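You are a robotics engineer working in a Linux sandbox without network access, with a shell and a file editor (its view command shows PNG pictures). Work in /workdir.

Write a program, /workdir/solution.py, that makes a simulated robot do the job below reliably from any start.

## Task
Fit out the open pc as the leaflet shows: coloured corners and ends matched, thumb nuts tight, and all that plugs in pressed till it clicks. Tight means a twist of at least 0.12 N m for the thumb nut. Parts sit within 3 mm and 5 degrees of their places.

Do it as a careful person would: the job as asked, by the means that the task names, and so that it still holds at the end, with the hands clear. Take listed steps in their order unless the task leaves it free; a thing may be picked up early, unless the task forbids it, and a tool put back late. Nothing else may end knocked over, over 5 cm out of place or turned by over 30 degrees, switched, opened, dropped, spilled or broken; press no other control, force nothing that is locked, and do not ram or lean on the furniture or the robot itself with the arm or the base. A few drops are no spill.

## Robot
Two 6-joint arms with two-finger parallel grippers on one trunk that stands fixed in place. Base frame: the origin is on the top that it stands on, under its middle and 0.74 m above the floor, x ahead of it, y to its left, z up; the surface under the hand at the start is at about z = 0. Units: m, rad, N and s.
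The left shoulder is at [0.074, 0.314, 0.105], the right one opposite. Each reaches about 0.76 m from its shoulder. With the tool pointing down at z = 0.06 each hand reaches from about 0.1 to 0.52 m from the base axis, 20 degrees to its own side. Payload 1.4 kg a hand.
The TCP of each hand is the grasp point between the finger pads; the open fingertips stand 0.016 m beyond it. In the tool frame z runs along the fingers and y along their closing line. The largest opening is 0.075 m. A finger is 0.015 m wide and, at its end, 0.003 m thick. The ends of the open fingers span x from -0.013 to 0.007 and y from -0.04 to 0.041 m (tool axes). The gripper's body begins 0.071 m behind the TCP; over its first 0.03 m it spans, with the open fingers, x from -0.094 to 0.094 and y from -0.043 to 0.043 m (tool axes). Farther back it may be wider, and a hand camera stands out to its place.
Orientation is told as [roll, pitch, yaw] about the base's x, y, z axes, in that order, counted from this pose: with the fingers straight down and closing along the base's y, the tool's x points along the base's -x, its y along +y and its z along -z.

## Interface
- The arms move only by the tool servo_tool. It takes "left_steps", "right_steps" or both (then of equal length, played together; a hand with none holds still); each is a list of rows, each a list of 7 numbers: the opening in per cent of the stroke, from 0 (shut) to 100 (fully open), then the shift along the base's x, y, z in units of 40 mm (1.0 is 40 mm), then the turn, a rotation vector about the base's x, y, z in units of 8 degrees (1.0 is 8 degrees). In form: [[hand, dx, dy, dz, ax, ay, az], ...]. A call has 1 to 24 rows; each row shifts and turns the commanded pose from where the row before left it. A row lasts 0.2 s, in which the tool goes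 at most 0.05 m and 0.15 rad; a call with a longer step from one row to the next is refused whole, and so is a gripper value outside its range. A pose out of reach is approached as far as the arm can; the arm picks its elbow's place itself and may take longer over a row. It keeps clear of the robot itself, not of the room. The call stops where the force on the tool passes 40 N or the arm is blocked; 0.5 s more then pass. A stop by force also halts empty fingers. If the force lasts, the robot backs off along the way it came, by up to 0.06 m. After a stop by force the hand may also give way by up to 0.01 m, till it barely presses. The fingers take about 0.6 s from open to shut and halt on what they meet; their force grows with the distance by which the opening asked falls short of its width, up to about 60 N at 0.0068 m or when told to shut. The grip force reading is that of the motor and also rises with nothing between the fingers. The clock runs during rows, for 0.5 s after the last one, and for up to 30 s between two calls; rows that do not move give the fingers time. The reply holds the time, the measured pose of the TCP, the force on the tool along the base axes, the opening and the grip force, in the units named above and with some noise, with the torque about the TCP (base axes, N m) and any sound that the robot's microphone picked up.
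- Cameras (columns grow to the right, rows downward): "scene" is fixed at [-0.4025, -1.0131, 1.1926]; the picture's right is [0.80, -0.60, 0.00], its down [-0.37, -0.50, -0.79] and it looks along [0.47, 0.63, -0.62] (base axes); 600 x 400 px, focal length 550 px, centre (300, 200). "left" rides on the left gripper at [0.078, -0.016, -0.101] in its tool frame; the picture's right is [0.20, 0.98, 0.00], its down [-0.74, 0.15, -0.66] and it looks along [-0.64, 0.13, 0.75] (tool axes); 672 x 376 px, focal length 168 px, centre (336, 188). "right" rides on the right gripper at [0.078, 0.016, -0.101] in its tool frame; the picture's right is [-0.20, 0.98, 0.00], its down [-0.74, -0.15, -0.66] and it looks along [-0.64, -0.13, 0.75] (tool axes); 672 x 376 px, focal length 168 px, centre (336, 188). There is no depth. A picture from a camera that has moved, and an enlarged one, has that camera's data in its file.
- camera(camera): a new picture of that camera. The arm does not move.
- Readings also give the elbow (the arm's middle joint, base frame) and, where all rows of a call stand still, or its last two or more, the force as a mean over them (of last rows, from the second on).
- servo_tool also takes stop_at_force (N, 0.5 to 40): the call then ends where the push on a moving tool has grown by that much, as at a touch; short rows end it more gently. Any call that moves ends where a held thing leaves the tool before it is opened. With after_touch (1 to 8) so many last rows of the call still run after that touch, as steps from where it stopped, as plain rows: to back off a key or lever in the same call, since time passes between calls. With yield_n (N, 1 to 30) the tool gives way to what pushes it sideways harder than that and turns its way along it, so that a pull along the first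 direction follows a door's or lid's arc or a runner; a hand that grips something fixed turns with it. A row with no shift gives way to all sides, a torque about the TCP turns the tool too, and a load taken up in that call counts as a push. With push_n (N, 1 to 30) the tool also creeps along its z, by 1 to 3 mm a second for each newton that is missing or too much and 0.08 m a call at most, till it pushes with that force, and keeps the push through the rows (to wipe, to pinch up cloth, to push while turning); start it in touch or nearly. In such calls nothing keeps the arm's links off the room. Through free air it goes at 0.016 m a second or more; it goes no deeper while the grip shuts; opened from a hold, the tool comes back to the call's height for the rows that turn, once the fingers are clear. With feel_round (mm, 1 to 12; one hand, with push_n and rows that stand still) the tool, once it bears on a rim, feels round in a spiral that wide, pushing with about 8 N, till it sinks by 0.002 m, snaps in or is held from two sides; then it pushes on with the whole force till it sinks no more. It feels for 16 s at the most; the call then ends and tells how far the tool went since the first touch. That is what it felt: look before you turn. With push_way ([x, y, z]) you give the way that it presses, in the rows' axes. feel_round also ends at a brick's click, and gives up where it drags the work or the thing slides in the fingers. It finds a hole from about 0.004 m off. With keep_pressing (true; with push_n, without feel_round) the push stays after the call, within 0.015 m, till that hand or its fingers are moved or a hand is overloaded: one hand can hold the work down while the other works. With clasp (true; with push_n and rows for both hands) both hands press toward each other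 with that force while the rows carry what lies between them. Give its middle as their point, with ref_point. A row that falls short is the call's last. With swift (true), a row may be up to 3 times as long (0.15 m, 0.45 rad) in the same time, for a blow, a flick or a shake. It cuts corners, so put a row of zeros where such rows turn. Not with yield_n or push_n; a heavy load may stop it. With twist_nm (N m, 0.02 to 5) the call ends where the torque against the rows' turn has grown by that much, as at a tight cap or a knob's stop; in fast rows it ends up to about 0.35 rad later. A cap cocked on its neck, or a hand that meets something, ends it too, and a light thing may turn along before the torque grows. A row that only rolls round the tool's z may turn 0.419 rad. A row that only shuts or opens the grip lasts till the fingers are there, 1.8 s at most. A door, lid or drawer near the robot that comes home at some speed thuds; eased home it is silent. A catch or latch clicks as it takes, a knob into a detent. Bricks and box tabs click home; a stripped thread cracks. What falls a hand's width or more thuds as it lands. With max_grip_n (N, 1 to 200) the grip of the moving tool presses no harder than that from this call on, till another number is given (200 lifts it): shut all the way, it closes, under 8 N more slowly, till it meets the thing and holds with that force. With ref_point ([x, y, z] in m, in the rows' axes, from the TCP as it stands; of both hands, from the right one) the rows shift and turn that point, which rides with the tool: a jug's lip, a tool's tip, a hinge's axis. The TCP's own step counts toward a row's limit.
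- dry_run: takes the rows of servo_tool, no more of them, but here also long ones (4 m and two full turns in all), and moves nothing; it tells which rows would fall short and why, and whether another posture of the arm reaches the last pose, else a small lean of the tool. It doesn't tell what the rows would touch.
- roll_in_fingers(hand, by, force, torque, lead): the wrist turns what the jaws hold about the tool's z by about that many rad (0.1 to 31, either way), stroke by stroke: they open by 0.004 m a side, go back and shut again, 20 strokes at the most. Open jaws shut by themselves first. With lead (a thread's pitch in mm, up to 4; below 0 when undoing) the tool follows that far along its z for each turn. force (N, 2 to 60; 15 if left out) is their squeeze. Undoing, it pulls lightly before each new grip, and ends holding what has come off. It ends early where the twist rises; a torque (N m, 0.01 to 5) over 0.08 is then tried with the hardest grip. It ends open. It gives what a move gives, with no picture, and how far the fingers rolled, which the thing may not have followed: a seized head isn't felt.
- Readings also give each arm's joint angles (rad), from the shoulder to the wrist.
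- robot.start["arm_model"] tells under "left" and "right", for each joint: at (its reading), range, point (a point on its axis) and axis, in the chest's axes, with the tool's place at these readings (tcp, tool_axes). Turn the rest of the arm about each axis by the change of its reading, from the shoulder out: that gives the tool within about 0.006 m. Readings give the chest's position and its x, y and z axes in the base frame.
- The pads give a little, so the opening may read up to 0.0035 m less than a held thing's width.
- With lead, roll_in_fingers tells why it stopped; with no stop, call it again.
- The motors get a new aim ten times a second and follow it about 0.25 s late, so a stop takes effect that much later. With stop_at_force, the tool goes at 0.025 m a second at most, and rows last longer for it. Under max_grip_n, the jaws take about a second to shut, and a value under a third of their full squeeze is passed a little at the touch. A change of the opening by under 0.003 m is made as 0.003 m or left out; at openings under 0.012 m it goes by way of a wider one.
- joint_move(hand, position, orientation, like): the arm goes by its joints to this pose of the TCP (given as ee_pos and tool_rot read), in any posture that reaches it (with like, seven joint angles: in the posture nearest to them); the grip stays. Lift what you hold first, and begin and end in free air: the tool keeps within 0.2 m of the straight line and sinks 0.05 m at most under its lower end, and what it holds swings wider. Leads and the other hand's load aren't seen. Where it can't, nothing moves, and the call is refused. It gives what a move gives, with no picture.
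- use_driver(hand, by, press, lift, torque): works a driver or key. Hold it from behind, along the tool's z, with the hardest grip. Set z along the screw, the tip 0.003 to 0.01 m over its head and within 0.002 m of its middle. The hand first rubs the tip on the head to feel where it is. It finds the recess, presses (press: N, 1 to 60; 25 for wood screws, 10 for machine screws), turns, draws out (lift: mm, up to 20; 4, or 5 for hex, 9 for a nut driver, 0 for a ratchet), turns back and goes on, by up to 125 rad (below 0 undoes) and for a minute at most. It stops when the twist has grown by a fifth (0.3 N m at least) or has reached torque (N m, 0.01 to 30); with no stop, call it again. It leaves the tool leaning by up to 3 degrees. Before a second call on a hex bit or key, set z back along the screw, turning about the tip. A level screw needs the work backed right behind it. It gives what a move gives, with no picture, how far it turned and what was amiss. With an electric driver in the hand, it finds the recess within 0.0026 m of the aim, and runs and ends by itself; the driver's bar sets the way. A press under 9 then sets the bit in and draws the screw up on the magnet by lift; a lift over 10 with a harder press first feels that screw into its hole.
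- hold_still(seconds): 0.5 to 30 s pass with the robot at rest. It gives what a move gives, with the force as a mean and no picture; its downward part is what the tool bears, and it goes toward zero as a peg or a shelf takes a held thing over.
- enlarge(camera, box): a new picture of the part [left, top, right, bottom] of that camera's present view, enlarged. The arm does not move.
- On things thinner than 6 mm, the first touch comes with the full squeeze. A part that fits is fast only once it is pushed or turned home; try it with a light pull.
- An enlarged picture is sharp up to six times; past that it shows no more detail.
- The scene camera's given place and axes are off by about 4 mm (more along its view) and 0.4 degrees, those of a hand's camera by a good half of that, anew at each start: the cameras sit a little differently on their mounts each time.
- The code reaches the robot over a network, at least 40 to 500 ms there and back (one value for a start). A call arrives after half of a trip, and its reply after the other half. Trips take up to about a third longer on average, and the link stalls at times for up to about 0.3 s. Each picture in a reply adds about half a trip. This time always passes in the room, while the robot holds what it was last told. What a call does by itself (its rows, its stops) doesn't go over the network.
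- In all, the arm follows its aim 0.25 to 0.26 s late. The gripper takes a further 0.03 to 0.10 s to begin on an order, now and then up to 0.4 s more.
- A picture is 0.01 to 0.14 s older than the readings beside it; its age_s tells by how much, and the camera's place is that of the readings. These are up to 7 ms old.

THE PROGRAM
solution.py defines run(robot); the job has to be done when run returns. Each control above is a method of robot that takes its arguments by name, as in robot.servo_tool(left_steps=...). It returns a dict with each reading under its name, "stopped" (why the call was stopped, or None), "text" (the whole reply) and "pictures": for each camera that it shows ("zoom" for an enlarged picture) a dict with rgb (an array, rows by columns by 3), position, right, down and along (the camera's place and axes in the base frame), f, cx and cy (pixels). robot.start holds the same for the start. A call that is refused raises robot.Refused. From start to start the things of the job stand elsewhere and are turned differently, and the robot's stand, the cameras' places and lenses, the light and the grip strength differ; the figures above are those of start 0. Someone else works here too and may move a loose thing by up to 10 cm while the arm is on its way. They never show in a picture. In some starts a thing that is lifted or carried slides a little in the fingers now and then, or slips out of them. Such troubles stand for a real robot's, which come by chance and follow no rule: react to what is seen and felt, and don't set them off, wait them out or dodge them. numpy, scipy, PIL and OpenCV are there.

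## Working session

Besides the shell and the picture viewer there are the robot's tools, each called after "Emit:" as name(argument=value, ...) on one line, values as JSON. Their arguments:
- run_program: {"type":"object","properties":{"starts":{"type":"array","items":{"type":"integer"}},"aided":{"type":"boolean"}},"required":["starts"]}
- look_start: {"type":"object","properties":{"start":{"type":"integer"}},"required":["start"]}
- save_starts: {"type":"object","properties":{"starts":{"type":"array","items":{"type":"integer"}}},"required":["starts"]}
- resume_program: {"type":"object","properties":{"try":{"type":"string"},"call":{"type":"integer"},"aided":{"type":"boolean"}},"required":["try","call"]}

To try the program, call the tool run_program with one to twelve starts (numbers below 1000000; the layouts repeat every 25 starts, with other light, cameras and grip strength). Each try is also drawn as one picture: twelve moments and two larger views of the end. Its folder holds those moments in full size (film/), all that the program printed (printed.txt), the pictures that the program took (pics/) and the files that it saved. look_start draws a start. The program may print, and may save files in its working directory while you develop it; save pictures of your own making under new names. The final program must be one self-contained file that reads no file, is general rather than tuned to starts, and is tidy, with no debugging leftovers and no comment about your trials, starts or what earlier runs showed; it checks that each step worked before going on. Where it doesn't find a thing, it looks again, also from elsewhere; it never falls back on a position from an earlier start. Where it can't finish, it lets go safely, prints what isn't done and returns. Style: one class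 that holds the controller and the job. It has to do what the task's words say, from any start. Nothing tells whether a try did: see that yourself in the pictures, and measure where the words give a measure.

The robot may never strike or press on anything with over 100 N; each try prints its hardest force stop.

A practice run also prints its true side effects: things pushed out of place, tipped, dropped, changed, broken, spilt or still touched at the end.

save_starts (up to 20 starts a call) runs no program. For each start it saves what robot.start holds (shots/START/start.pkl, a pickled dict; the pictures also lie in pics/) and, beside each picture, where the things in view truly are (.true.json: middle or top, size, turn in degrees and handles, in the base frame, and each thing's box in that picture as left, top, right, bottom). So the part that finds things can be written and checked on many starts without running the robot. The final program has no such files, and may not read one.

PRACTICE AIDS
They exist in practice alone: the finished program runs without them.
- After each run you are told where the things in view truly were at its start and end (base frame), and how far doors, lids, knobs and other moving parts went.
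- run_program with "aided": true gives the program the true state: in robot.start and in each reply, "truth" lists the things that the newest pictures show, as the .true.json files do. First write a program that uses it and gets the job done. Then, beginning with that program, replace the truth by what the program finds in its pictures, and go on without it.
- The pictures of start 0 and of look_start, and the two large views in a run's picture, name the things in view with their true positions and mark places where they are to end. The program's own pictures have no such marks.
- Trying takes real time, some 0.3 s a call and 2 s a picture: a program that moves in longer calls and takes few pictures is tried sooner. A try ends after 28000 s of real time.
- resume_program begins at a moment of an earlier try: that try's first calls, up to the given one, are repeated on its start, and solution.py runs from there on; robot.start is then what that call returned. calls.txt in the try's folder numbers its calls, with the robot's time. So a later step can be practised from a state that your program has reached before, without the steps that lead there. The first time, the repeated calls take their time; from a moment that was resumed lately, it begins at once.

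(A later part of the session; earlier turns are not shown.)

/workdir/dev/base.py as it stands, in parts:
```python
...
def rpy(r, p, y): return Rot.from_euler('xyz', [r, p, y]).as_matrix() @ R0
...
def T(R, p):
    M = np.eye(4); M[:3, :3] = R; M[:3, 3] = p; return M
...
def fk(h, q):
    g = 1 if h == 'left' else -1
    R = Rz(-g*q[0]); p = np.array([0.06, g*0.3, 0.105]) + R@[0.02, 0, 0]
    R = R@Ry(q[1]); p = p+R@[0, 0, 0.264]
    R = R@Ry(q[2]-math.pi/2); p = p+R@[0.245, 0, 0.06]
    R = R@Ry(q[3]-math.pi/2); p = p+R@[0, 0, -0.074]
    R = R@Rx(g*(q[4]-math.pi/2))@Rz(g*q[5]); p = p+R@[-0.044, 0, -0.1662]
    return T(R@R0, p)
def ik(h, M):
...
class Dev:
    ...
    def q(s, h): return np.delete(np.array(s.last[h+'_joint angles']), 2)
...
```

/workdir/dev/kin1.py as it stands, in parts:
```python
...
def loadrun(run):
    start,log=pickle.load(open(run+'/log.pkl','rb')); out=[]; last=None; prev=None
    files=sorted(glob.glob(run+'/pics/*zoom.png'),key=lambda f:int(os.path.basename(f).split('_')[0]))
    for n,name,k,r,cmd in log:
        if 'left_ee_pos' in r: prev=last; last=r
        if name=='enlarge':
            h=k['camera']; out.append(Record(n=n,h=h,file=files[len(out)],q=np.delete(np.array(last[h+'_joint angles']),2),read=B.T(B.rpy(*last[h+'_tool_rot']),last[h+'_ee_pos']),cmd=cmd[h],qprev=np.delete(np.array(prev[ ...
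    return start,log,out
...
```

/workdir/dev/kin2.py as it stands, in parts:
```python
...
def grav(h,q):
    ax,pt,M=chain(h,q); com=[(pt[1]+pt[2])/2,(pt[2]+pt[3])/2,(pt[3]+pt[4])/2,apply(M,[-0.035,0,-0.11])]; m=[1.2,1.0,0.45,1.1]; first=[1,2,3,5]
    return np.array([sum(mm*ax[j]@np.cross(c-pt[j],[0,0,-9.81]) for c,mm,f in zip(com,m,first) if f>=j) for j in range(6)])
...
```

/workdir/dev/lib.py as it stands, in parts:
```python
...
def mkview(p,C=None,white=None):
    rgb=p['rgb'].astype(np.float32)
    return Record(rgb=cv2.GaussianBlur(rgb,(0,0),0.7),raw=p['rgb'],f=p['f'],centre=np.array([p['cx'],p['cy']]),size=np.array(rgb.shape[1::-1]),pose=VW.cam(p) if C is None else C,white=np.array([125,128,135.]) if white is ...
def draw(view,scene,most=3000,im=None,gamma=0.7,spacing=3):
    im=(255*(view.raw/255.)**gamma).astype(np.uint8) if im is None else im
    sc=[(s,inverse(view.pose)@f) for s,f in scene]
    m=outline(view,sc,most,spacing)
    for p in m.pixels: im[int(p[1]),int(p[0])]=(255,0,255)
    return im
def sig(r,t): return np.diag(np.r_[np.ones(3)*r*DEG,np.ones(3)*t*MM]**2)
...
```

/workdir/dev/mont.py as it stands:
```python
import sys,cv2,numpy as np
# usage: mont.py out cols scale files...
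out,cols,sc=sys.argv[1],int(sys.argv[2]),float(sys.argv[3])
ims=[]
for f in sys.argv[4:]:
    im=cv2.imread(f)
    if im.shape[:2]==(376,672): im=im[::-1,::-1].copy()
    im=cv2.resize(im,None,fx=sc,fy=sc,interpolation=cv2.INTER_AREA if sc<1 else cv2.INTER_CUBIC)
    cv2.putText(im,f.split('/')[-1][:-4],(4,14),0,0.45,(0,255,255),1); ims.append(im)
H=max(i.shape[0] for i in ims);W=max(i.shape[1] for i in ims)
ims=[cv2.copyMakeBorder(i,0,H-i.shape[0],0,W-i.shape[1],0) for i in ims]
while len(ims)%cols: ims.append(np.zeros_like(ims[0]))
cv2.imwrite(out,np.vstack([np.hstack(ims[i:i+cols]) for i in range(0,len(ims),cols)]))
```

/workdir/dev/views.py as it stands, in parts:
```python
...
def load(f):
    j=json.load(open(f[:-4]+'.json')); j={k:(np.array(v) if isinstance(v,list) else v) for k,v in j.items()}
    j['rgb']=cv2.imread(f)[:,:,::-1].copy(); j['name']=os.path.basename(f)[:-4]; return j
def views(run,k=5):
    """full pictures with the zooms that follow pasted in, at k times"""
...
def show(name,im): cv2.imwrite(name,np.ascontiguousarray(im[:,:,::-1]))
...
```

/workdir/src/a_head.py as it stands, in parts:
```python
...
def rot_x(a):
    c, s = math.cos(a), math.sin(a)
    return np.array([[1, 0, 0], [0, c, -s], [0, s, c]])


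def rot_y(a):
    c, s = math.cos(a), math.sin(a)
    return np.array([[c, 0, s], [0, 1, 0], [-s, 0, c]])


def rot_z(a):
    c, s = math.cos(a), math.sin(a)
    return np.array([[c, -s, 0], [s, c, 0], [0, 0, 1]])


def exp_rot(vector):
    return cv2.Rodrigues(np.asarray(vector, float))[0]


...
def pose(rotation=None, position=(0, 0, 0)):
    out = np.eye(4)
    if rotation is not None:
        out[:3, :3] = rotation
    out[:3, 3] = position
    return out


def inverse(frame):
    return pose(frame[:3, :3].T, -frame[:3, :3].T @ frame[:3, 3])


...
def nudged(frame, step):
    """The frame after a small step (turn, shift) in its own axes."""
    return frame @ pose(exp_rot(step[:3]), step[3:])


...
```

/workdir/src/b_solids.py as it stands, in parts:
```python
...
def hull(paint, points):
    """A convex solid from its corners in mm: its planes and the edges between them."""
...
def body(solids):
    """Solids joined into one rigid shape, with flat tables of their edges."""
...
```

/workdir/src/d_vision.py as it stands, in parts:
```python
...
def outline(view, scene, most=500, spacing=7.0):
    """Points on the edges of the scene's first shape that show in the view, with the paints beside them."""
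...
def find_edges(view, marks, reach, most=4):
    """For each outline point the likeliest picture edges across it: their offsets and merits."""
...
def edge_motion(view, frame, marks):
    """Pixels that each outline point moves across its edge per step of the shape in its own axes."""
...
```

View /tmp/a.png

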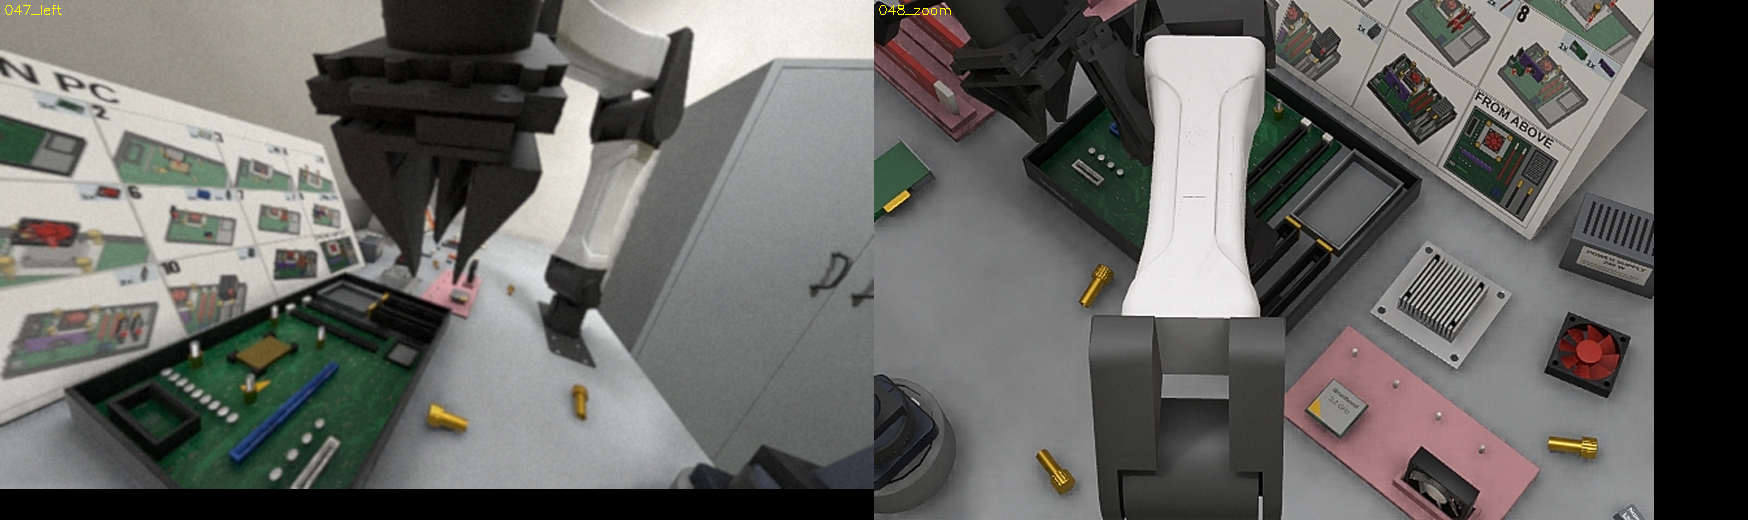

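```bash
cd /workdir
cd dev; cat > kin5.py <<'E'
exec(open('/workdir/dev/kin2.py').read().split("if __name__")[0])
e=[]
for s in range(20):
    st=pickle.load(open(f'/workdir/shots/{s}/start.pkl','rb'))
    for h in HANDS:
        M=B.T(B.rpy(*st[h+'_tool_rot']),st[h+'_ee_pos']); e.append(gap(M,B.fk(h,np.delete(st[h+'_joint angles'],2)))); 
        if s<3: print((inverse(M)@VW.cam({k:np.array(v) for k,v in st['pictures'][h].items()}))[:3].round(4).tolist(),st['pictures'][h]['f'])
print(np.abs(e).max(0)*1e3, st['pictures']['left']['right'],st['pictures']['left']['position'])
D=[]
for k,(s,y) in enumerate(((8,-0.029),(6,0.024),(13,0.064))):
  obs=pickle.load(open(f'/tmp/kin{s}.pkl','rb')); obs=[o for i,o in enumerate(obs) if (i<32 or i>=60) and o.found>0.3]
  mt={h:nudged(ms[0],np.mean([gap(ms[0],m) for m in ms],0)) for h in HANDS for ms in [[inverse(o.read)@o.C for o in obs if o.h==h]]}
  for o in obs:
    o.mount=mt[o.h]; o.q=B.ik(o.h,o.C@inverse(o.mount)); o.seen=inverse(o.C)@o.fit; o.g=grav(o.h,o.q); o.dir=np.sign(o.q-o.qprev); o.k=k; o.y=y
    o.W=np.linalg.cholesky(np.linalg.inv(np.linalg.inv(o.info)+sig(0.04,0.2))).T; D.append(o)
print('fit sd',np.median([np.sqrt(np.diag(np.linalg.inv(o.info))) for o in D],0)*[57,57,57,1e3,1e3,1e3])
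def one(o,x,mode):
    b=x[24+30*o.k:][:30]; a=b[6+12*(o.h=='right'):][:12]; q=o.q+a[:6]
    if 'sag' in mode: q=q+x[:6]*o.g
    if 'sgn' in mode: q=q+x[6:12]*np.tanh(o.g/0.05)
    if 'dir' in mode: q=q+x[12:18]*o.dir
    P=nudged(pose(None,(0.368,o.y,0)),b[:6]*(1 if 'free' in mode else np.array([0,0,1,1,1,0])))
    S=o.seen.copy(); S[2,3]*=1+x[18]*('sc' in mode)
    M=B.fk(o.h,q); C=M@nudged(o.mount,a[6:])
    return gap(C@S,P),gap(M,P@inverse(S)@inverse(C)@M)
for mode in ('off','dir','dir sag','dir sgn','dir sag sgn','dir sag sgn sc','dir sag sgn sc free'):
    pr=np.r_[[.03]*6,[.02]*12,[.01]*6,np.tile(np.r_[[.05]*6,np.tile(np.r_[[.04]*6,[.004]*3,[.0025]*3],2)],3)]
    x=np.zeros(114)
    for it in range(3):
        H=np.diag(1/pr**2); g=x/pr**2
        for o in D:
            r=o.W@one(o,x,mode)[0]; idx=list(range(19))+[24+30*o.k+i for i in list(range(6))+list(range(6+12*(o.h=='right'),18+12*(o.h=='right')))]
            J=np.array([(o.W@one(o,x+1e-6*np.eye(114)[i],mode)[0]-r)/1e-6 for i in idx]).T
            w=1/(1+r@r/30); H[np.ix_(idx,idx)]+=w*J.T@J; g[idx]+=w*J.T@r
        x-=np.linalg.solve(H,g)
    r=np.array([one(o,x,mode)[1] for o in D]); print(mode,'chi',np.median([np.sum((o.W@one(o,x,mode)[0])**2) for o in D]).round(1),1.48*np.median(np.abs(r),0)*[57,57,57,1e3,1e3,1e3],'\n   sag',x[:6]*1e3,'sgn',x[6:12]*1e3,'dir',x[12:18]*1e3,'sc',x[18]*100)
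print([x[24+30*k:][:6]*1e3 for k in range(3)])
E
time python3 kin5.py
```

```text
[[0.2026, -0.7391, -0.6424, 0.0778], [0.9793, 0.1529, 0.1329, -0.0165], [-0.0, -0.656, 0.7548, -0.1003]] 168.4
[[-0.204, -0.7391, -0.642, 0.0779], [0.979, -0.1529, -0.1349, 0.0158], [0.0015, -0.656, 0.7547, -0.1015]] 168.4
[[0.2035, -0.7373, -0.6441, 0.0781], [0.9791, 0.1541, 0.1329, -0.0156], [0.0013, -0.6577, 0.7533, -0.1006]] 168.4
[[-0.203, -0.7378, -0.6438, 0.0782], [0.9792, -0.1539, -0.1325, 0.0171], [-0.0013, -0.6573, 0.7536, -0.1013]] 168.4
[[0.2032, -0.739, -0.6423, 0.0777], [0.9791, 0.1536, 0.1329, -0.0162], [0.0005, -0.6559, 0.7548, -0.1007]] 168.4
[[-0.2021, -0.7386, -0.6431, 0.0777], [0.9794, -0.1524, -0.1328, 0.0161], [0.0, -0.6566, 0.7542, -0.1012]] 168.4
[1.68 2.45 3.   0.56 0.51 0.53] [-0.2   0.98 -0.  ] [0.32 0.28 0.21]
fit sd [0.17 0.22 0.12 0.21 0.18 0.29]
off chi 23.1 [0.3  0.43 0.18 0.99 0.92 0.79] 
   sag [0. 0. 0. 0. 0. 0.] sgn [0. 0. 0. 0. 0. 0.] dir [0. 0. 0. 0. 0. 0.] sc 0.0
dir chi 14.4 [0.3  0.41 0.17 0.95 0.68 0.69] 
   sag [0. 0. 0. 0. 0. 0.] sgn [0. 0. 0. 0. 0. 0.] dir [-1.95 -0.72 -0.49 -0.35 -0.62 -0.26] sc 0.0
dir sag chi 13.7 [0.28 0.38 0.17 0.97 0.66 0.64] 
   sag [ 0.    0.24  1.57  3.83  7.58 11.24] sgn [0. 0. 0. 0. 0. 0.] dir [-1.99 -0.66 -0.37 -0.14 -0.64 -0.32] sc 0.0
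dir sgn chi 14.0 [0.29 0.39 0.16 0.97 0.65 0.63] 
   sag [0. 0. 0. 0. 0. 0.] sgn [0.   1.75 4.1  1.39 0.89 1.27] dir [-1.93 -0.67 -0.47 -0.36 -0.51 -0.21] sc 0.0
dir sag sgn chi 13.5 [0.27 0.41 0.17 0.95 0.68 0.6 ] 
   sag [ 0.    0.26  1.08  4.72 -0.5   5.33] sgn [ 0.    0.73 -2.33  0.16  1.92 -0.1 ] dir [-1.97 -0.65 -0.35 -0.15 -0.66 -0.33] sc 0.0
dir sag sgn sc chi 13.8 [0.27 0.41 0.17 0.96 0.68 0.61] 
   sag [ 0.    0.27  1.05  4.75 -0.53  5.38] sgn [ 0.    0.69 -2.19  0.16  1.92 -0.11] dir [-1.98 -0.65 -0.35 -0.15 -0.67 -0.33] sc -0.09408495229140157
dir sag sgn sc free chi 4.4 [0.16 0.13 0.09 0.39 0.4  0.38] 
   sag [0.   0.54 0.52 4.79 5.95 1.67] sgn [ 0.    4.58 -0.63  1.14  1.61 -0.01] dir [-1.97 -0.39 -0.13 -0.17 -0.47 -0.32] sc 0.016206002535117142
[array([ -0.62,  18.53, -10.29,  -5.66,  -1.51,  -2.08]), array([ 0.7 , 18.46, 16.16, -8.03, -0.96, -3.84]), array([ -4.  ,  20.26, -25.67,  -3.25,  -2.27,  -3.55])]
real	0m28.748s
user	0m28.267s
sys	0m0.084s
```

```bash
cd /workdir/dev; cat > kin6.py <<'E'
exec(open('/workdir/dev/kin5.py').read().split("def one")[0].replace('if s<3','if 0'))
def fk2(h,q,e):
    g=1 if h=='left' else -1; E=lambda k: exp_rot(e[3*k:3*k+3])
    R=E(0)@rot_z(-g*q[0]); p=np.array([0.06,g*0.3,0.0])+E(0)@[0,0,.105]+e[18:21]+R@[0.02,0,0]
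    R=R@E(1)@rot_y(q[1]); p=p+R@[0,0,0.264+e[21]]
    R=R@E(2)@rot_y(q[2]-math.pi/2); p=p+R@[0.245+e[22],0,0.06]
    R=R@E(3)@rot_y(q[3]-math.pi/2); p=p+R@[0,0,-0.074-e[23]]
    R=R@E(4)@rot_x(g*(q[4]-math.pi/2))@E(5)@rot_z(g*q[5]); p=p+R@[-0.044,0,-0.1662]
    return pose(R@DOWNWARD,p)
DIR=np.array([-2,-.4,-.2,-.2,-.4,-.3])*1e-3; SAG=np.array([0,.5,.5,5,5,5])*1e-3
def one(o,x):
    a=x[6+36*(o.h=='right'):][:36]; q=o.q+a[:6]+DIR*o.dir+SAG*o.g
    P=nudged(pose(None,(0.368,o.y,0)),x[:6]); M=fk2(o.h,q,a[12:]); C=M@nudged(o.mount,a[6:12])
    return gap(C@o.seen,P),gap(M,P@inverse(o.seen)@inverse(C)@M)
for mode,idx in (('pc tilt',[]),('base tilt',[0,1]),('base all',[0,1,18,19,20]),('twist1',[3,5]),('twists',[3,5,6,8,9,11,12,14,15,16]),('len',[21,22,23]),('base+len',[0,1,21,22,23])):
  print(mode)
  for k in range(3):
    ex=np.full(24,1e-7); ex[idx]=0.02; ex[18:]=np.minimum(ex[18:],.004)
    pr=np.r_[np.array([.05]*6)*(1 if mode=='pc tilt' else np.array([1e-5,1e-5,1,1,1,1e-5])),np.tile(np.r_[[.04]*6,[.004]*3,[.0025]*3,ex],2)]; x=np.zeros(78); Dk=[o for o in D if o.k==k]
    for it in range(3):
        H=np.diag(1/pr**2); g=x/pr**2
        for o in Dk:
            r=o.W@one(o,x)[0]; ii=[i for i in list(range(6))+list(range(6+36*(o.h=='right'),42+36*(o.h=='right'))) if pr[i]>1e-5]
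            J=np.array([(o.W@one(o,x+1e-6*np.eye(78)[i])[0]-r)/1e-6 for i in ii]).T
            w=1/(1+r@r/30); H[np.ix_(ii,ii)]+=w*J.T@J; g[ii]+=w*J.T@r
        x-=np.linalg.solve(H,g)
    r=np.array([one(o,x)[1] for o in Dk]); print('  chi',np.median([np.sum((o.W@one(o,x)[0])**2) for o in Dk]).round(1),1.48*np.median(np.abs(r),0)*[57,57,57,1e3,1e3,1e3],(x[18:42][idx]*1e3).round(1),(x[54:][idx]*1e3).round(1),(x[:6]*1e3).round(1))
E
time python3 kin6.py | sed 's/  */ /g'
```

```text
[1.68 2.45 3. 0.56 0.51 0.53] [-0.2 0.98 -0. ] [0.32 0.28 0.21]
fit sd [0.17 0.22 0.12 0.21 0.18 0.29]
pc tilt
 chi 6.8 [0.18 0.14 0.12 0.59 0.45 0.27] [] [] [-1. 17.6 -9.5 -5.2 -1.5 -0.4]
 chi 4.5 [0.13 0.1 0.08 0.3 0.41 0.37] [] [] [ 0.1 17.4 17. -7.6 -1.1 -1.8]
 chi 5.8 [0.24 0.14 0.07 0.4 0.52 0.6 ] [] [] [ -4.2 19.4 -24.9 -2.8 -2.4 -1.8]
base tilt
 chi 8.4 [0.23 0.2 0.12 0.76 0.56 0.27] [ 1.7 -14.7] [ -5.3 -10.1] [ 0. 0. -10.6 -3.8 -1.6 0. ]
 chi 4.6 [0.14 0.13 0.08 0.41 0.52 0.34] [11.5 -6.3] [ -6.8 -10.1] [ 0. 0. 16. -6.1 -1.4 0. ]
 chi 5.3 [0.17 0.15 0.09 0.47 0.47 0.46] [ 4.1 -16.7] [-22.4 1.1] [ 0. 0. -23. -1.1 -0.7 0. ]
base all
 chi 4.2 [0.17 0.15 0.12 0.49 0.36 0.29] [ 6.8 -14.2 -0.6 3.4 -1.5] [ -5.5 -14.1 0.7 -3.4 -4.4] [ 0. 0. -7.6 -6.3 -1.2 0. ]
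 chi 4.1 [0.12 0.11 0.07 0.33 0.44 0.29] [ 7.2 -10.9 0.7 -0.2 -3.2] [ -4.1 -13. -0.7 0.2 -2.2] [ 0. 0. 14.5 -6.8 -1.7 0. ]
 chi 3.7 [0.18 0.15 0.08 0.4 0.38 0.48] [ 4.5 -16.4 -0.8 -0.3 -0.2] [ -8.7 -11. 0.9 0.3 -7.1] [ 0. 0. -22.5 -2. -1.4 0. ]
twist1
 chi 12.4 [0.28 0.3 0.17 0.85 0.59 0.62] [5.3 6.2] [ -7.2 -16.7] [ 0. 0. -10.9 -3.2 -1.4 0. ]
 chi 9.5 [0.22 0.31 0.09 0.68 0.62 0.67] [ 7.4 40.9] [ -8.5 -34.7] [ 0. 0. 17.8 -6.2 -0.8 0. ]
 chi 14.4 [0.32 0.43 0.1 0.96 0.66 1.1 ] [ 8.2 14.2] [-11. -28.] [ 0. 0. -23.6 -1.3 -1.6 0. ]
twists
 chi 11.0 [0.29 0.31 0.15 0.9 0.69 0.67] [ 5.4 -2.3 3.8 -1. 2.3 -0.7 6.9 5. 6.4 2.5] [-8.3 -7.4 0.3 3.1 -0.4 2.2 4.1 -3.3 4.5 1. ] [ 0. 0. -12. -3.1 -1.4 0. ]
 chi 8.4 [0.22 0.3 0.08 0.65 0.65 0.72] [ 5.6 16.8 -1.7 0.6 1.4 2. 3.3 1.1 3.2 2.9] [-5.2 -4.4 3.6 -0.8 -1.2 -3.8 -5.7 0.9 -5.7 -0.7] [ 0. 0. 17. -6.2 -0.6 0. ]
 chi 13.5 [0.31 0.39 0.09 0.97 0.68 1.05] [ 5.8 4.6 -1.8 -1.9 -1. 3.3 1.5 -2.5 1.5 0.2] [-15.5 4.3 2.6 -0.3 5.6 -0.5 -4.1 2.4 -4.4 2. ] [ 0. 0. -25.4 -1.5 -1.7 0. ]
len
 chi 14.0 [0.25 0.37 0.21 0.89 0.64 0.59] [0.1 0.1 0.8] [-0.8 -1.7 1.3] [ 0. 0. -12.7 -4.5 -3.1 0. ]
 chi 10.0 [0.25 0.39 0.17 0.82 0.55 0.45] [0.8 1.3 1.7] [0.5 0.3 1.3] [ 0. 0. 17. -4.8 -1.4 0. ]
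 chi 15.4 [0.36 0.48 0.16 1.14 0.65 0.92] [1.1 1.2 0.3] [-1.5 0.2 0.8] [ 0. 0. -25.4 -0.2 -2.9 0. ]
base+len
 chi 6.5 [0.17 0.14 0.12 0.62 0.53 0.43] [ 1.6 -16.7 -0.6 -0.9 1.4] [ -4.1 -13.7 -1.3 -1.7 1.6] [ 0. 0. -11.5 -6.7 -2.3 0. ]
 chi 4.0 [0.14 0.1 0.08 0.4 0.44 0.33] [ 7.1 -11. 0.1 0.2 1.9] [ -2.8 -14.9 -0.1 0.2 1.3] [ 0. 0. 16. -6.8 -1.3 0. ]
 chi 4.4 [0.19 0.13 0.08 0.46 0.42 0.37] [ 2.7 -18.3 0.4 0.9 0.4] [-13. -8.3 -1.6 -0.3 1. ] [ 0. 0. -26.8 -1.7 -2.7 0. ]
real	0m17.509s
user	0m17.525s
sys	0m0.067s
```

```bash
cd /workdir; python3 - <<'E'
import json,glob
for f in glob.glob('shots/*/pics/*.true.json'):
    for t in json.load(open(f))['things']:
        if t['name'] in('open pc','slotted foam holder','number pad'): print(f[6:9],t)
E
python3 dev/mont.py /tmp/a.png 3 0.9 $(ls runs/010_start13/pics/*zoom.png | sed -n '3p;10p;17p;24p;30p;65p;72p;80p;88p')
```

```text
8/p {'name': 'slotted foam holder', 'centre': [0.38, 0.265, 0.014], 'size': [0.16, 0.27, 0.028], 'yaw': -92.0, 'tilt': 0, 'foot_top_z': [0.0, 0.028], 'box': [141, 63, 261, 155]}
8/p {'name': 'slotted foam holder', 'centre': [0.38, 0.265, 0.014], 'size': [0.16, 0.27, 0.028], 'yaw': -92.0, 'tilt': 0, 'foot_top_z': [0.0, 0.028]}
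8/p {'name': 'slotted foam holder', 'centre': [0.38, 0.265, 0.014], 'size': [0.16, 0.27, 0.028], 'yaw': -92.0, 'tilt': 0, 'foot_top_z': [0.0, 0.028], 'box': [226, 0, 432, 201]}
2/p {'name': 'slotted foam holder', 'centre': [0.374, 0.353, 0.014], 'size': [0.16, 0.27, 0.028], 'yaw': -97.0, 'tilt': 0, 'foot_top_z': [0.0, 0.028], 'box': [163, 154, 269, 205]}
2/p {'name': 'slotted foam holder', 'centre': [0.374, 0.353, 0.014], 'size': [0.16, 0.27, 0.028], 'yaw': -97.0, 'tilt': 0, 'foot_top_z': [0.0, 0.028]}
2/p {'name': 'slotted foam holder', 'centre': [0.374, 0.353, 0.014], 'size': [0.16, 0.27, 0.028], 'yaw': -97.0, 'tilt': 0, 'foot_top_z': [0.0, 0.028], 'box': [297, 0, 545, 198]}
11/ {'name': 'number pad', 'centre': [0.366, -0.29, 0.008], 'size': [0.094, 0.13, 0.016], 'yaw': -90.0, 'tilt': 0, 'foot_top_z': [0.0, 0.016], 'box': [382, 95, 418, 120]}
11/ {'name': 'open pc', 'centre': [0.368, 0.37, 0.02], 'size': [0.286, 0.22, 0.04], 'yaw': -90.0, 'tilt': 0, 'foot_top_z': [0.0, 0.04], 'box': [210, 160, 341, 264]}
11/ {'name': 'number pad', 'centre': [0.366, -0.29, 0.008], 'size': [0.094, 0.13, 0.016], 'yaw': -90.0, 'tilt': 0, 'foot_top_z': [0.0, 0.016], 'box': [265, 17, 375, 163]}
11/ {'name': 'open pc', 'centre': [0.368, 0.37, 0.02], 'size': [0.286, 0.22, 0.04], 'yaw': -90.0, 'tilt': 0, 'foot_top_z': [0.0, 0.04]}
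11/ {'name': 'number pad', 'centre': [0.366, -0.29, 0.008], 'size': [0.094, 0.13, 0.016], 'yaw': -90.0, 'tilt': 0, 'foot_top_z': [0.0, 0.016]}
11/ {'name': 'open pc', 'centre': [0.368, 0.37, 0.02], 'size': [0.286, 0.22, 0.04], 'yaw': -90.0, 'tilt': 0, 'foot_top_z': [0.0, 0.04], 'box': [258, 0, 643, 207]}
13/ {'name': 'slotted foam holder', 'centre': [0.341, 0.326, 0.014], 'size': [0.16, 0.27, 0.028], 'yaw': -92.0, 'tilt': 0, 'foot_top_z': [0.0, 0.028], 'box': [192, 140, 279, 197]}
13/ {'name': 'slotted foam holder', 'centre': [0.341, 0.326, 0.014], 'size': [0.16, 0.27, 0.028], 'yaw': -92.0, 'tilt': 0, 'foot_top_z': [0.0, 0.028]}
13/ {'name': 'slotted foam holder', 'centre': [0.341, 0.326, 0.014], 'size': [0.16, 0.27, 0.028], 'yaw': -92.0, 'tilt': 0, 'foot_top_z': [0.0, 0.028], 'box': [288, 0, 506, 178]}
14/ {'name': 'number pad', 'centre': [0.366, -0.29, 0.008], 'size': [0.094, 0.13, 0.016], 'yaw': -90.0, 'tilt': 0, 'foot_top_z': [0.0, 0.016], 'box': [335, 68, 376, 94]}
14/ {'name': 'number pad', 'centre': [0.366, -0.29, 0.008], 'size': [0.094, 0.13, 0.016], 'yaw': -90.0, 'tilt': 0, 'foot_top_z': [0.0, 0.016], 'box': [271, 0, 382, 156]}
14/ {'name': 'number pad', 'centre': [0.366, -0.29, 0.008], 'size': [0.094, 0.13, 0.016], 'yaw': -90.0, 'tilt': 0, 'foot_top_z': [0.0, 0.016]}
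16/ {'name': 'number pad', 'centre': [0.366, -0.29, 0.008], 'size': [0.094, 0.13, 0.016], 'yaw': -90.0, 'tilt': 0, 'foot_top_z': [0.0, 0.016], 'box': [358, 134, 370, 148]}
16/ {'name': 'number pad', 'centre': [0.366, -0.29, 0.008], 'size': [0.094, 0.13, 0.016], 'yaw': -90.0, 'tilt': 0, 'foot_top_z': [0.0, 0.016], 'box': [268, 13, 375, 159]}
16/ {'name': 'number pad', 'centre': [0.366, -0.29, 0.008], 'size': [0.094, 0.13, 0.016], 'yaw': -90.0, 'tilt': 0, 'foot_top_z': [0.0, 0.016]}
```

View /tmp/a.png

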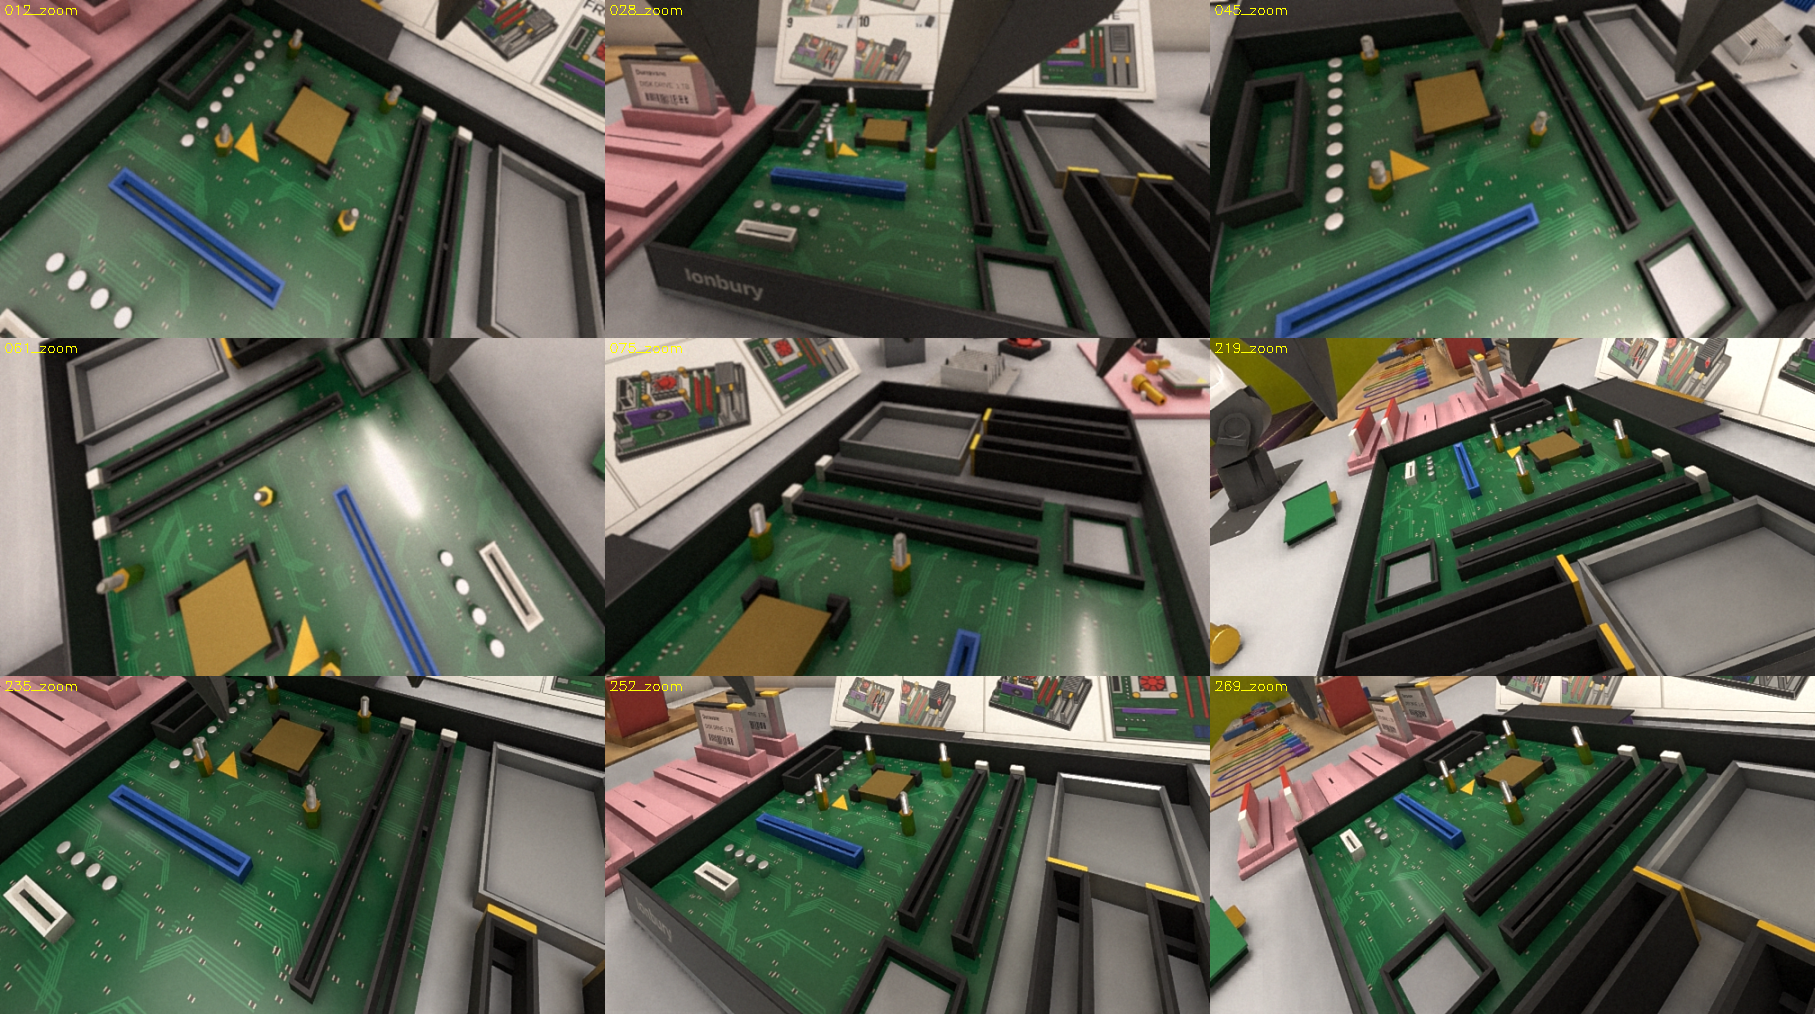

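```bash
cd /workdir
cat exp/e5.py; ls runs/009_start0/pics/*.png | xargs -n1 basename | tr '\n' ' '
```

```text
import time
def run(robot):
    t0=time.time()
    d = Dev(robot)
    d.high('left'); d.high('right')
    X=np.array([0.30,0.07,0.20])
    R,p=d.aim('right',X,1.0,1.35,0.27,100,0.1); print(p,ik('right',T(R,p)))
    d.go('left', rpy(0,-0.3,-0.7), [0.30,0.07,0.18])
    d.go('right',R,p)
    for yaw in (1.0,0.2,-0.57,-1.35,-2.14):
        Rl=Rz(-0.7)@Ry(-0.25)@Rz(yaw+0.7)@R0
        for g in (100,20,0) if yaw in (1.0,-0.57,-2.14) else (100,):
            d.go('left',Rl,[0.30,0.07,0.14],grip=g,still=5)
            d.call('camera',camera='right'); print(d.n,yaw,g,d.last['left_gripper_width'])
            d.shot('right',[0.30,0.07,0.16],5);d.shot('right',[0.29,0.08,0.22],3)
            if yaw==1.0:
                d.call('camera',camera='left'); d.ez('left',336,190,4)
    d.save(); print(t0,time.time())
000_left.png 000_right.png 000_scene.png 008_right.png 009_zoom.png 010_zoom.png 011_left.png 012_zoom.png 014_right.png 015_zoom.png 016_zoom.png 018_left.png 019_zoom.png 021_right.png 022_zoom.png 023_zoom.png 024_left.png 025_zoom.png 028_right.png 029_zoom.png 030_zoom.png 032_right.png 033_zoom.png 034_zoom.png 037_right.png 038_zoom.png 039_zoom.png 042_right.png 043_zoom.png 044_zoom.png 046_right.png 047_zoom.png 048_zoom.png 051_right.png 052_zoom.png 053_zoom.png 056_right.png 057_zoom.png 058_zoom.png 060_right.png 061_zoom.png 062_zoom.png 
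```

```bash
cd /workdir; P=runs/009_start0/pics; python3 dev/mont.py /tmp/a.png 3 0.95 $P/012_zoom.png $P/019_zoom.png $P/025_zoom.png $P/009_zoom.png $P/033_zoom.png $P/052_zoom.png $P/010_zoom.png $P/034_zoom.png $P/053_zoom.png
```

```text
(no output)
```

View /tmp/a.png

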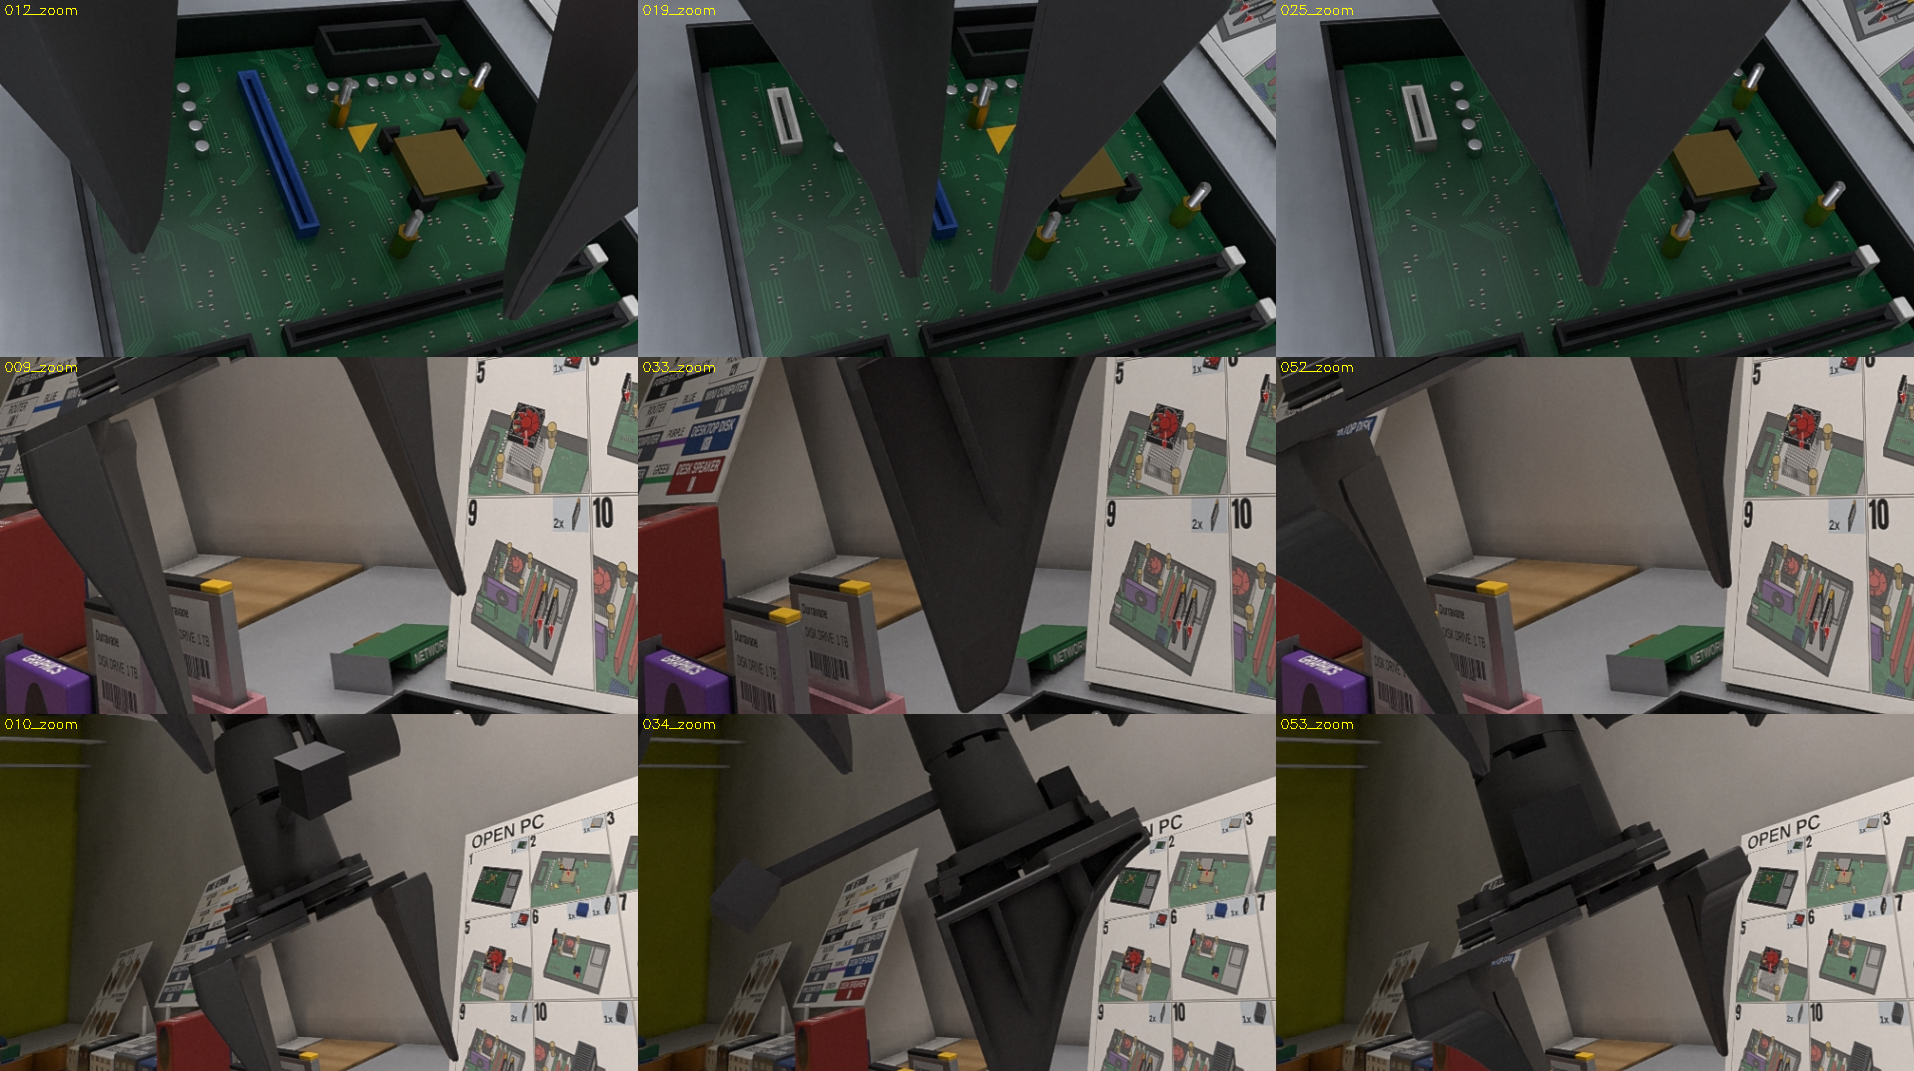

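```bash
cd /workdir/dev; cat >> lib.py <<'E'
def fitparams(make,x0,items,iters=6,reach=10,s0=1.5,verbose=True):
    """make(x,item)->shape; items: Records with views,pose,others,spread(6x6),guess"""
    names=list(x0); x=np.array([x0[k] for k in names],float); xs=x.copy(); n=len(x)
    for it in range(iters):
        J=[];O=[];Mr=[]; N=n+6*len(items); cache={}
        for m,I in enumerate(items):
            key=getattr(I,'key',None)
            if key not in cache:
                sh=make(Record(**dict(zip(names,x))),I)
                def ends(xx):
                    s2=make(Record(**dict(zip(names,xx))),I); return np.concatenate([b.points[a.edges[:,:2]] for a,b in zip(sh.solids,s2.solids)])
                cache[key]=sh,np.array([(ends(x+0.01*np.eye(n)[k])-sh.ends)/0.01 for k in range(n)])
            sh,dE=cache[key]; I.shape=sh
            for v in I.views:
                sc=[(s,inverse(v.pose)@f) for s,f in [(sh,I.pose)]+list(I.others)]
                mk=outline(v,sc,1500,4)
                if len(mk.edge)<3: continue
                mo=edge_motion(v,sc[0][1],mk); o,me=find_edges(v,mk,reach if it<iters-3 else 5,4)
                E=sh.ends[mk.edge]; t=(np.linalg.norm(mk.local-E[:,0],axis=1)/np.linalg.norm(E[:,1]-E[:,0],axis=1))[:,None]
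                j=np.zeros((len(t),N)); j[:,:n]=np.einsum('knj,nj->nk',dE[:,mk.edge,0]*(1-t)+dE[:,mk.edge,1]*t,mo[:,3:]); j[:,n+6*m:n+6*m+6]=mo; J.append(j);O.append(o);Mr.append(me)
        J=np.vstack(J);O=np.vstack(O);Mr=np.vstack(Mr)
        pr=np.r_[np.ones(n)/s0**2,np.concatenate([1/np.diag(I.spread) for I in items])]*10; drift=np.r_[x-xs,np.concatenate([gap(I.guess,I.pose) for I in items])]
        d=np.zeros(N); w=reach/2.5 if it<iters-3 else 1.5
        for _ in range(10):
            miss=O-(J@d)[:,None]; pull=Mr*np.exp(-.5*(miss/w)**2); tot=pull.sum(1)+.12
            H=(J.T*(pull.sum(1)/tot/w**2))@J; d+=np.linalg.solve(H+np.diag(pr),J.T@((pull*miss).sum(1)/tot/w**2)-pr*(d+drift)); w=max(.8*w,1)
        x+=d[:n]
        for m,I in enumerate(items): I.pose=nudged(I.pose,d[n+6*m:n+6*m+6])
    sd=np.sqrt(np.diag(np.linalg.inv(H+np.diag(pr)))[:n]*10)
    if verbose: print('found %.2f'%(Mr*np.exp(-.5*(miss/1.5)**2)).max(1).mean(),', '.join('%s=%.1f%s'%(k,a,'' if s<.3 else '(±%.1f)'%s) for k,a,s in zip(names,x,sd)))
    return dict(zip(names,x))
def grid(ims,cols=3,name='/tmp/a.png',sc=1):
    ims=list(ims)
    while len(ims)%cols: ims.append(0*ims[0])
    im=np.vstack([np.hstack(ims[i:i+cols]) for i in range(0,len(ims),cols)])
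    VW.show(name,im if sc==1 else cv2.resize(im,None,fx=sc,fy=sc,interpolation=cv2.INTER_AREA))
E
cat > ff.py <<'E'
exec(open('/workdir/dev/kin1.py').read().split("if __name__")[0])
PAINTS['finger']=(-0.85,0,0,0.6,0.15); PAINT_NAMES[:]=list(PAINTS); PAINT_TABLE=np.array(list(PAINTS.values()),np.float32)
def fing(p,I):
    out=[]; w=I.key*500
    for s in (1,-1):
        sec=lambda z,xa,xb,i,o,o2:[(xa,s*(w+i),z),(xa,s*(w+o),z),(xb,s*(w+i),z),(xb,s*(w+o2),z)]
        a=sec(16,p.x0,p.b0,p.i0,p.t0,p.t0); b=sec(-14,p.x1,p.b1,p.i1,p.t1,p.t1); c=sec(-50,p.x2,p.b2,p.i2,p.t2,p.t2)
        out+=[hull('finger',a+b),hull('finger',b+c)]
    return body(out)
x0=dict(x0=6,b0=-7,i0=0,t0=3,x1=6,b1=-28,i1=0.2,t1=7,x2=6,b2=-58,i2=1.5,t2=22)
items=[]
for s in (0,2,5):
    start,log,obs=loadrun(f'/workdir/runs/009_start{s}'); W={}
    for n,name,k,r,cmd in log:
        if 'left_ee_pos' in r: last=r
        W[n]=last
    own=[]
    for i,o in enumerate(obs):
        r=W[o.n]; M=B.T(B.rpy(*r['left_tool_rot']),r['left_ee_pos']); v=mkview(VW.load(o.file),white=(115,117,122)); w=round(r['left_gripper_width'],4)
        if o.h=='left': items.append(Record(views=[v],pose=M,guess=M,others=[],spread=sig(.3,2.5),key=w,own=1))
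        elif v.f>700 and w>0.07: items.append(Record(views=[v],pose=M,guess=M,others=[],spread=sig(4,10),key=0.075,own=0))
for I in items:
    r=fit(I.views,fing(Record(**x0),I),I.guess,I.spread,rounds=5); I.pose=r.pose; I.f=r.found
print([round(I.f,2) for I in items])
x=fitparams(fing,x0,items,iters=9,reach=16,s0=4)
for I in items:
    if I.own: print(I.key,gap(I.guess,I.pose)*[57,57,57,1e3,1e3,1e3])
grid([draw(I.views[0],[(I.shape,I.pose)],spacing=2)[::-1,::-1] for I in items[:9]],sc=.95)
E
python3 ff.py
```

```text
[0.52, 0.42, 0.41, 0.37, 0.4, 0.37, 0.36, 0.48, 0.42, 0.34, 0.43, 0.37, 0.39, 0.54, 0.26, 0.4, 0.54, 0.4, 0.43, 0.36, 0.36, 0.44, 0.38, 0.49]
found 0.53 x0=4.8(±0.7), b0=-6.9(±0.7), i0=-0.2, t0=2.4, x1=5.2(±0.7), b1=-33.0(±0.7), i1=0.9, t1=8.5, x2=5.2(±0.7), b2=-64.9(±0.8), i2=3.2, t2=23.7
0.075 [-0.04  0.13 -0.04  4.41 -1.34 -4.17]
0.015 [-0.03  0.11 -0.08  4.28 -1.48 -3.26]
0.0 [ 0.02 -0.03  0.02 -1.7   0.09  2.5 ]
0.0749 [ 0.14  0.02 -0.09 -0.71 -0.17 -2.05]
0.0148 [ 0.2   0.02 -0.03 -1.05 -0.1  -1.64]
0.0 [ 0.13 -0.14  0.03 -4.41  1.06  0.83]
0.0749 [-0.15  0.01  0.01 -2.97  2.88  0.43]
0.0152 [-0.29 -0.08  0.07 -2.59  2.87  0.42]
0.0 [-0.22 -0.08  0.12 -5.06  3.36  0.48]
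```

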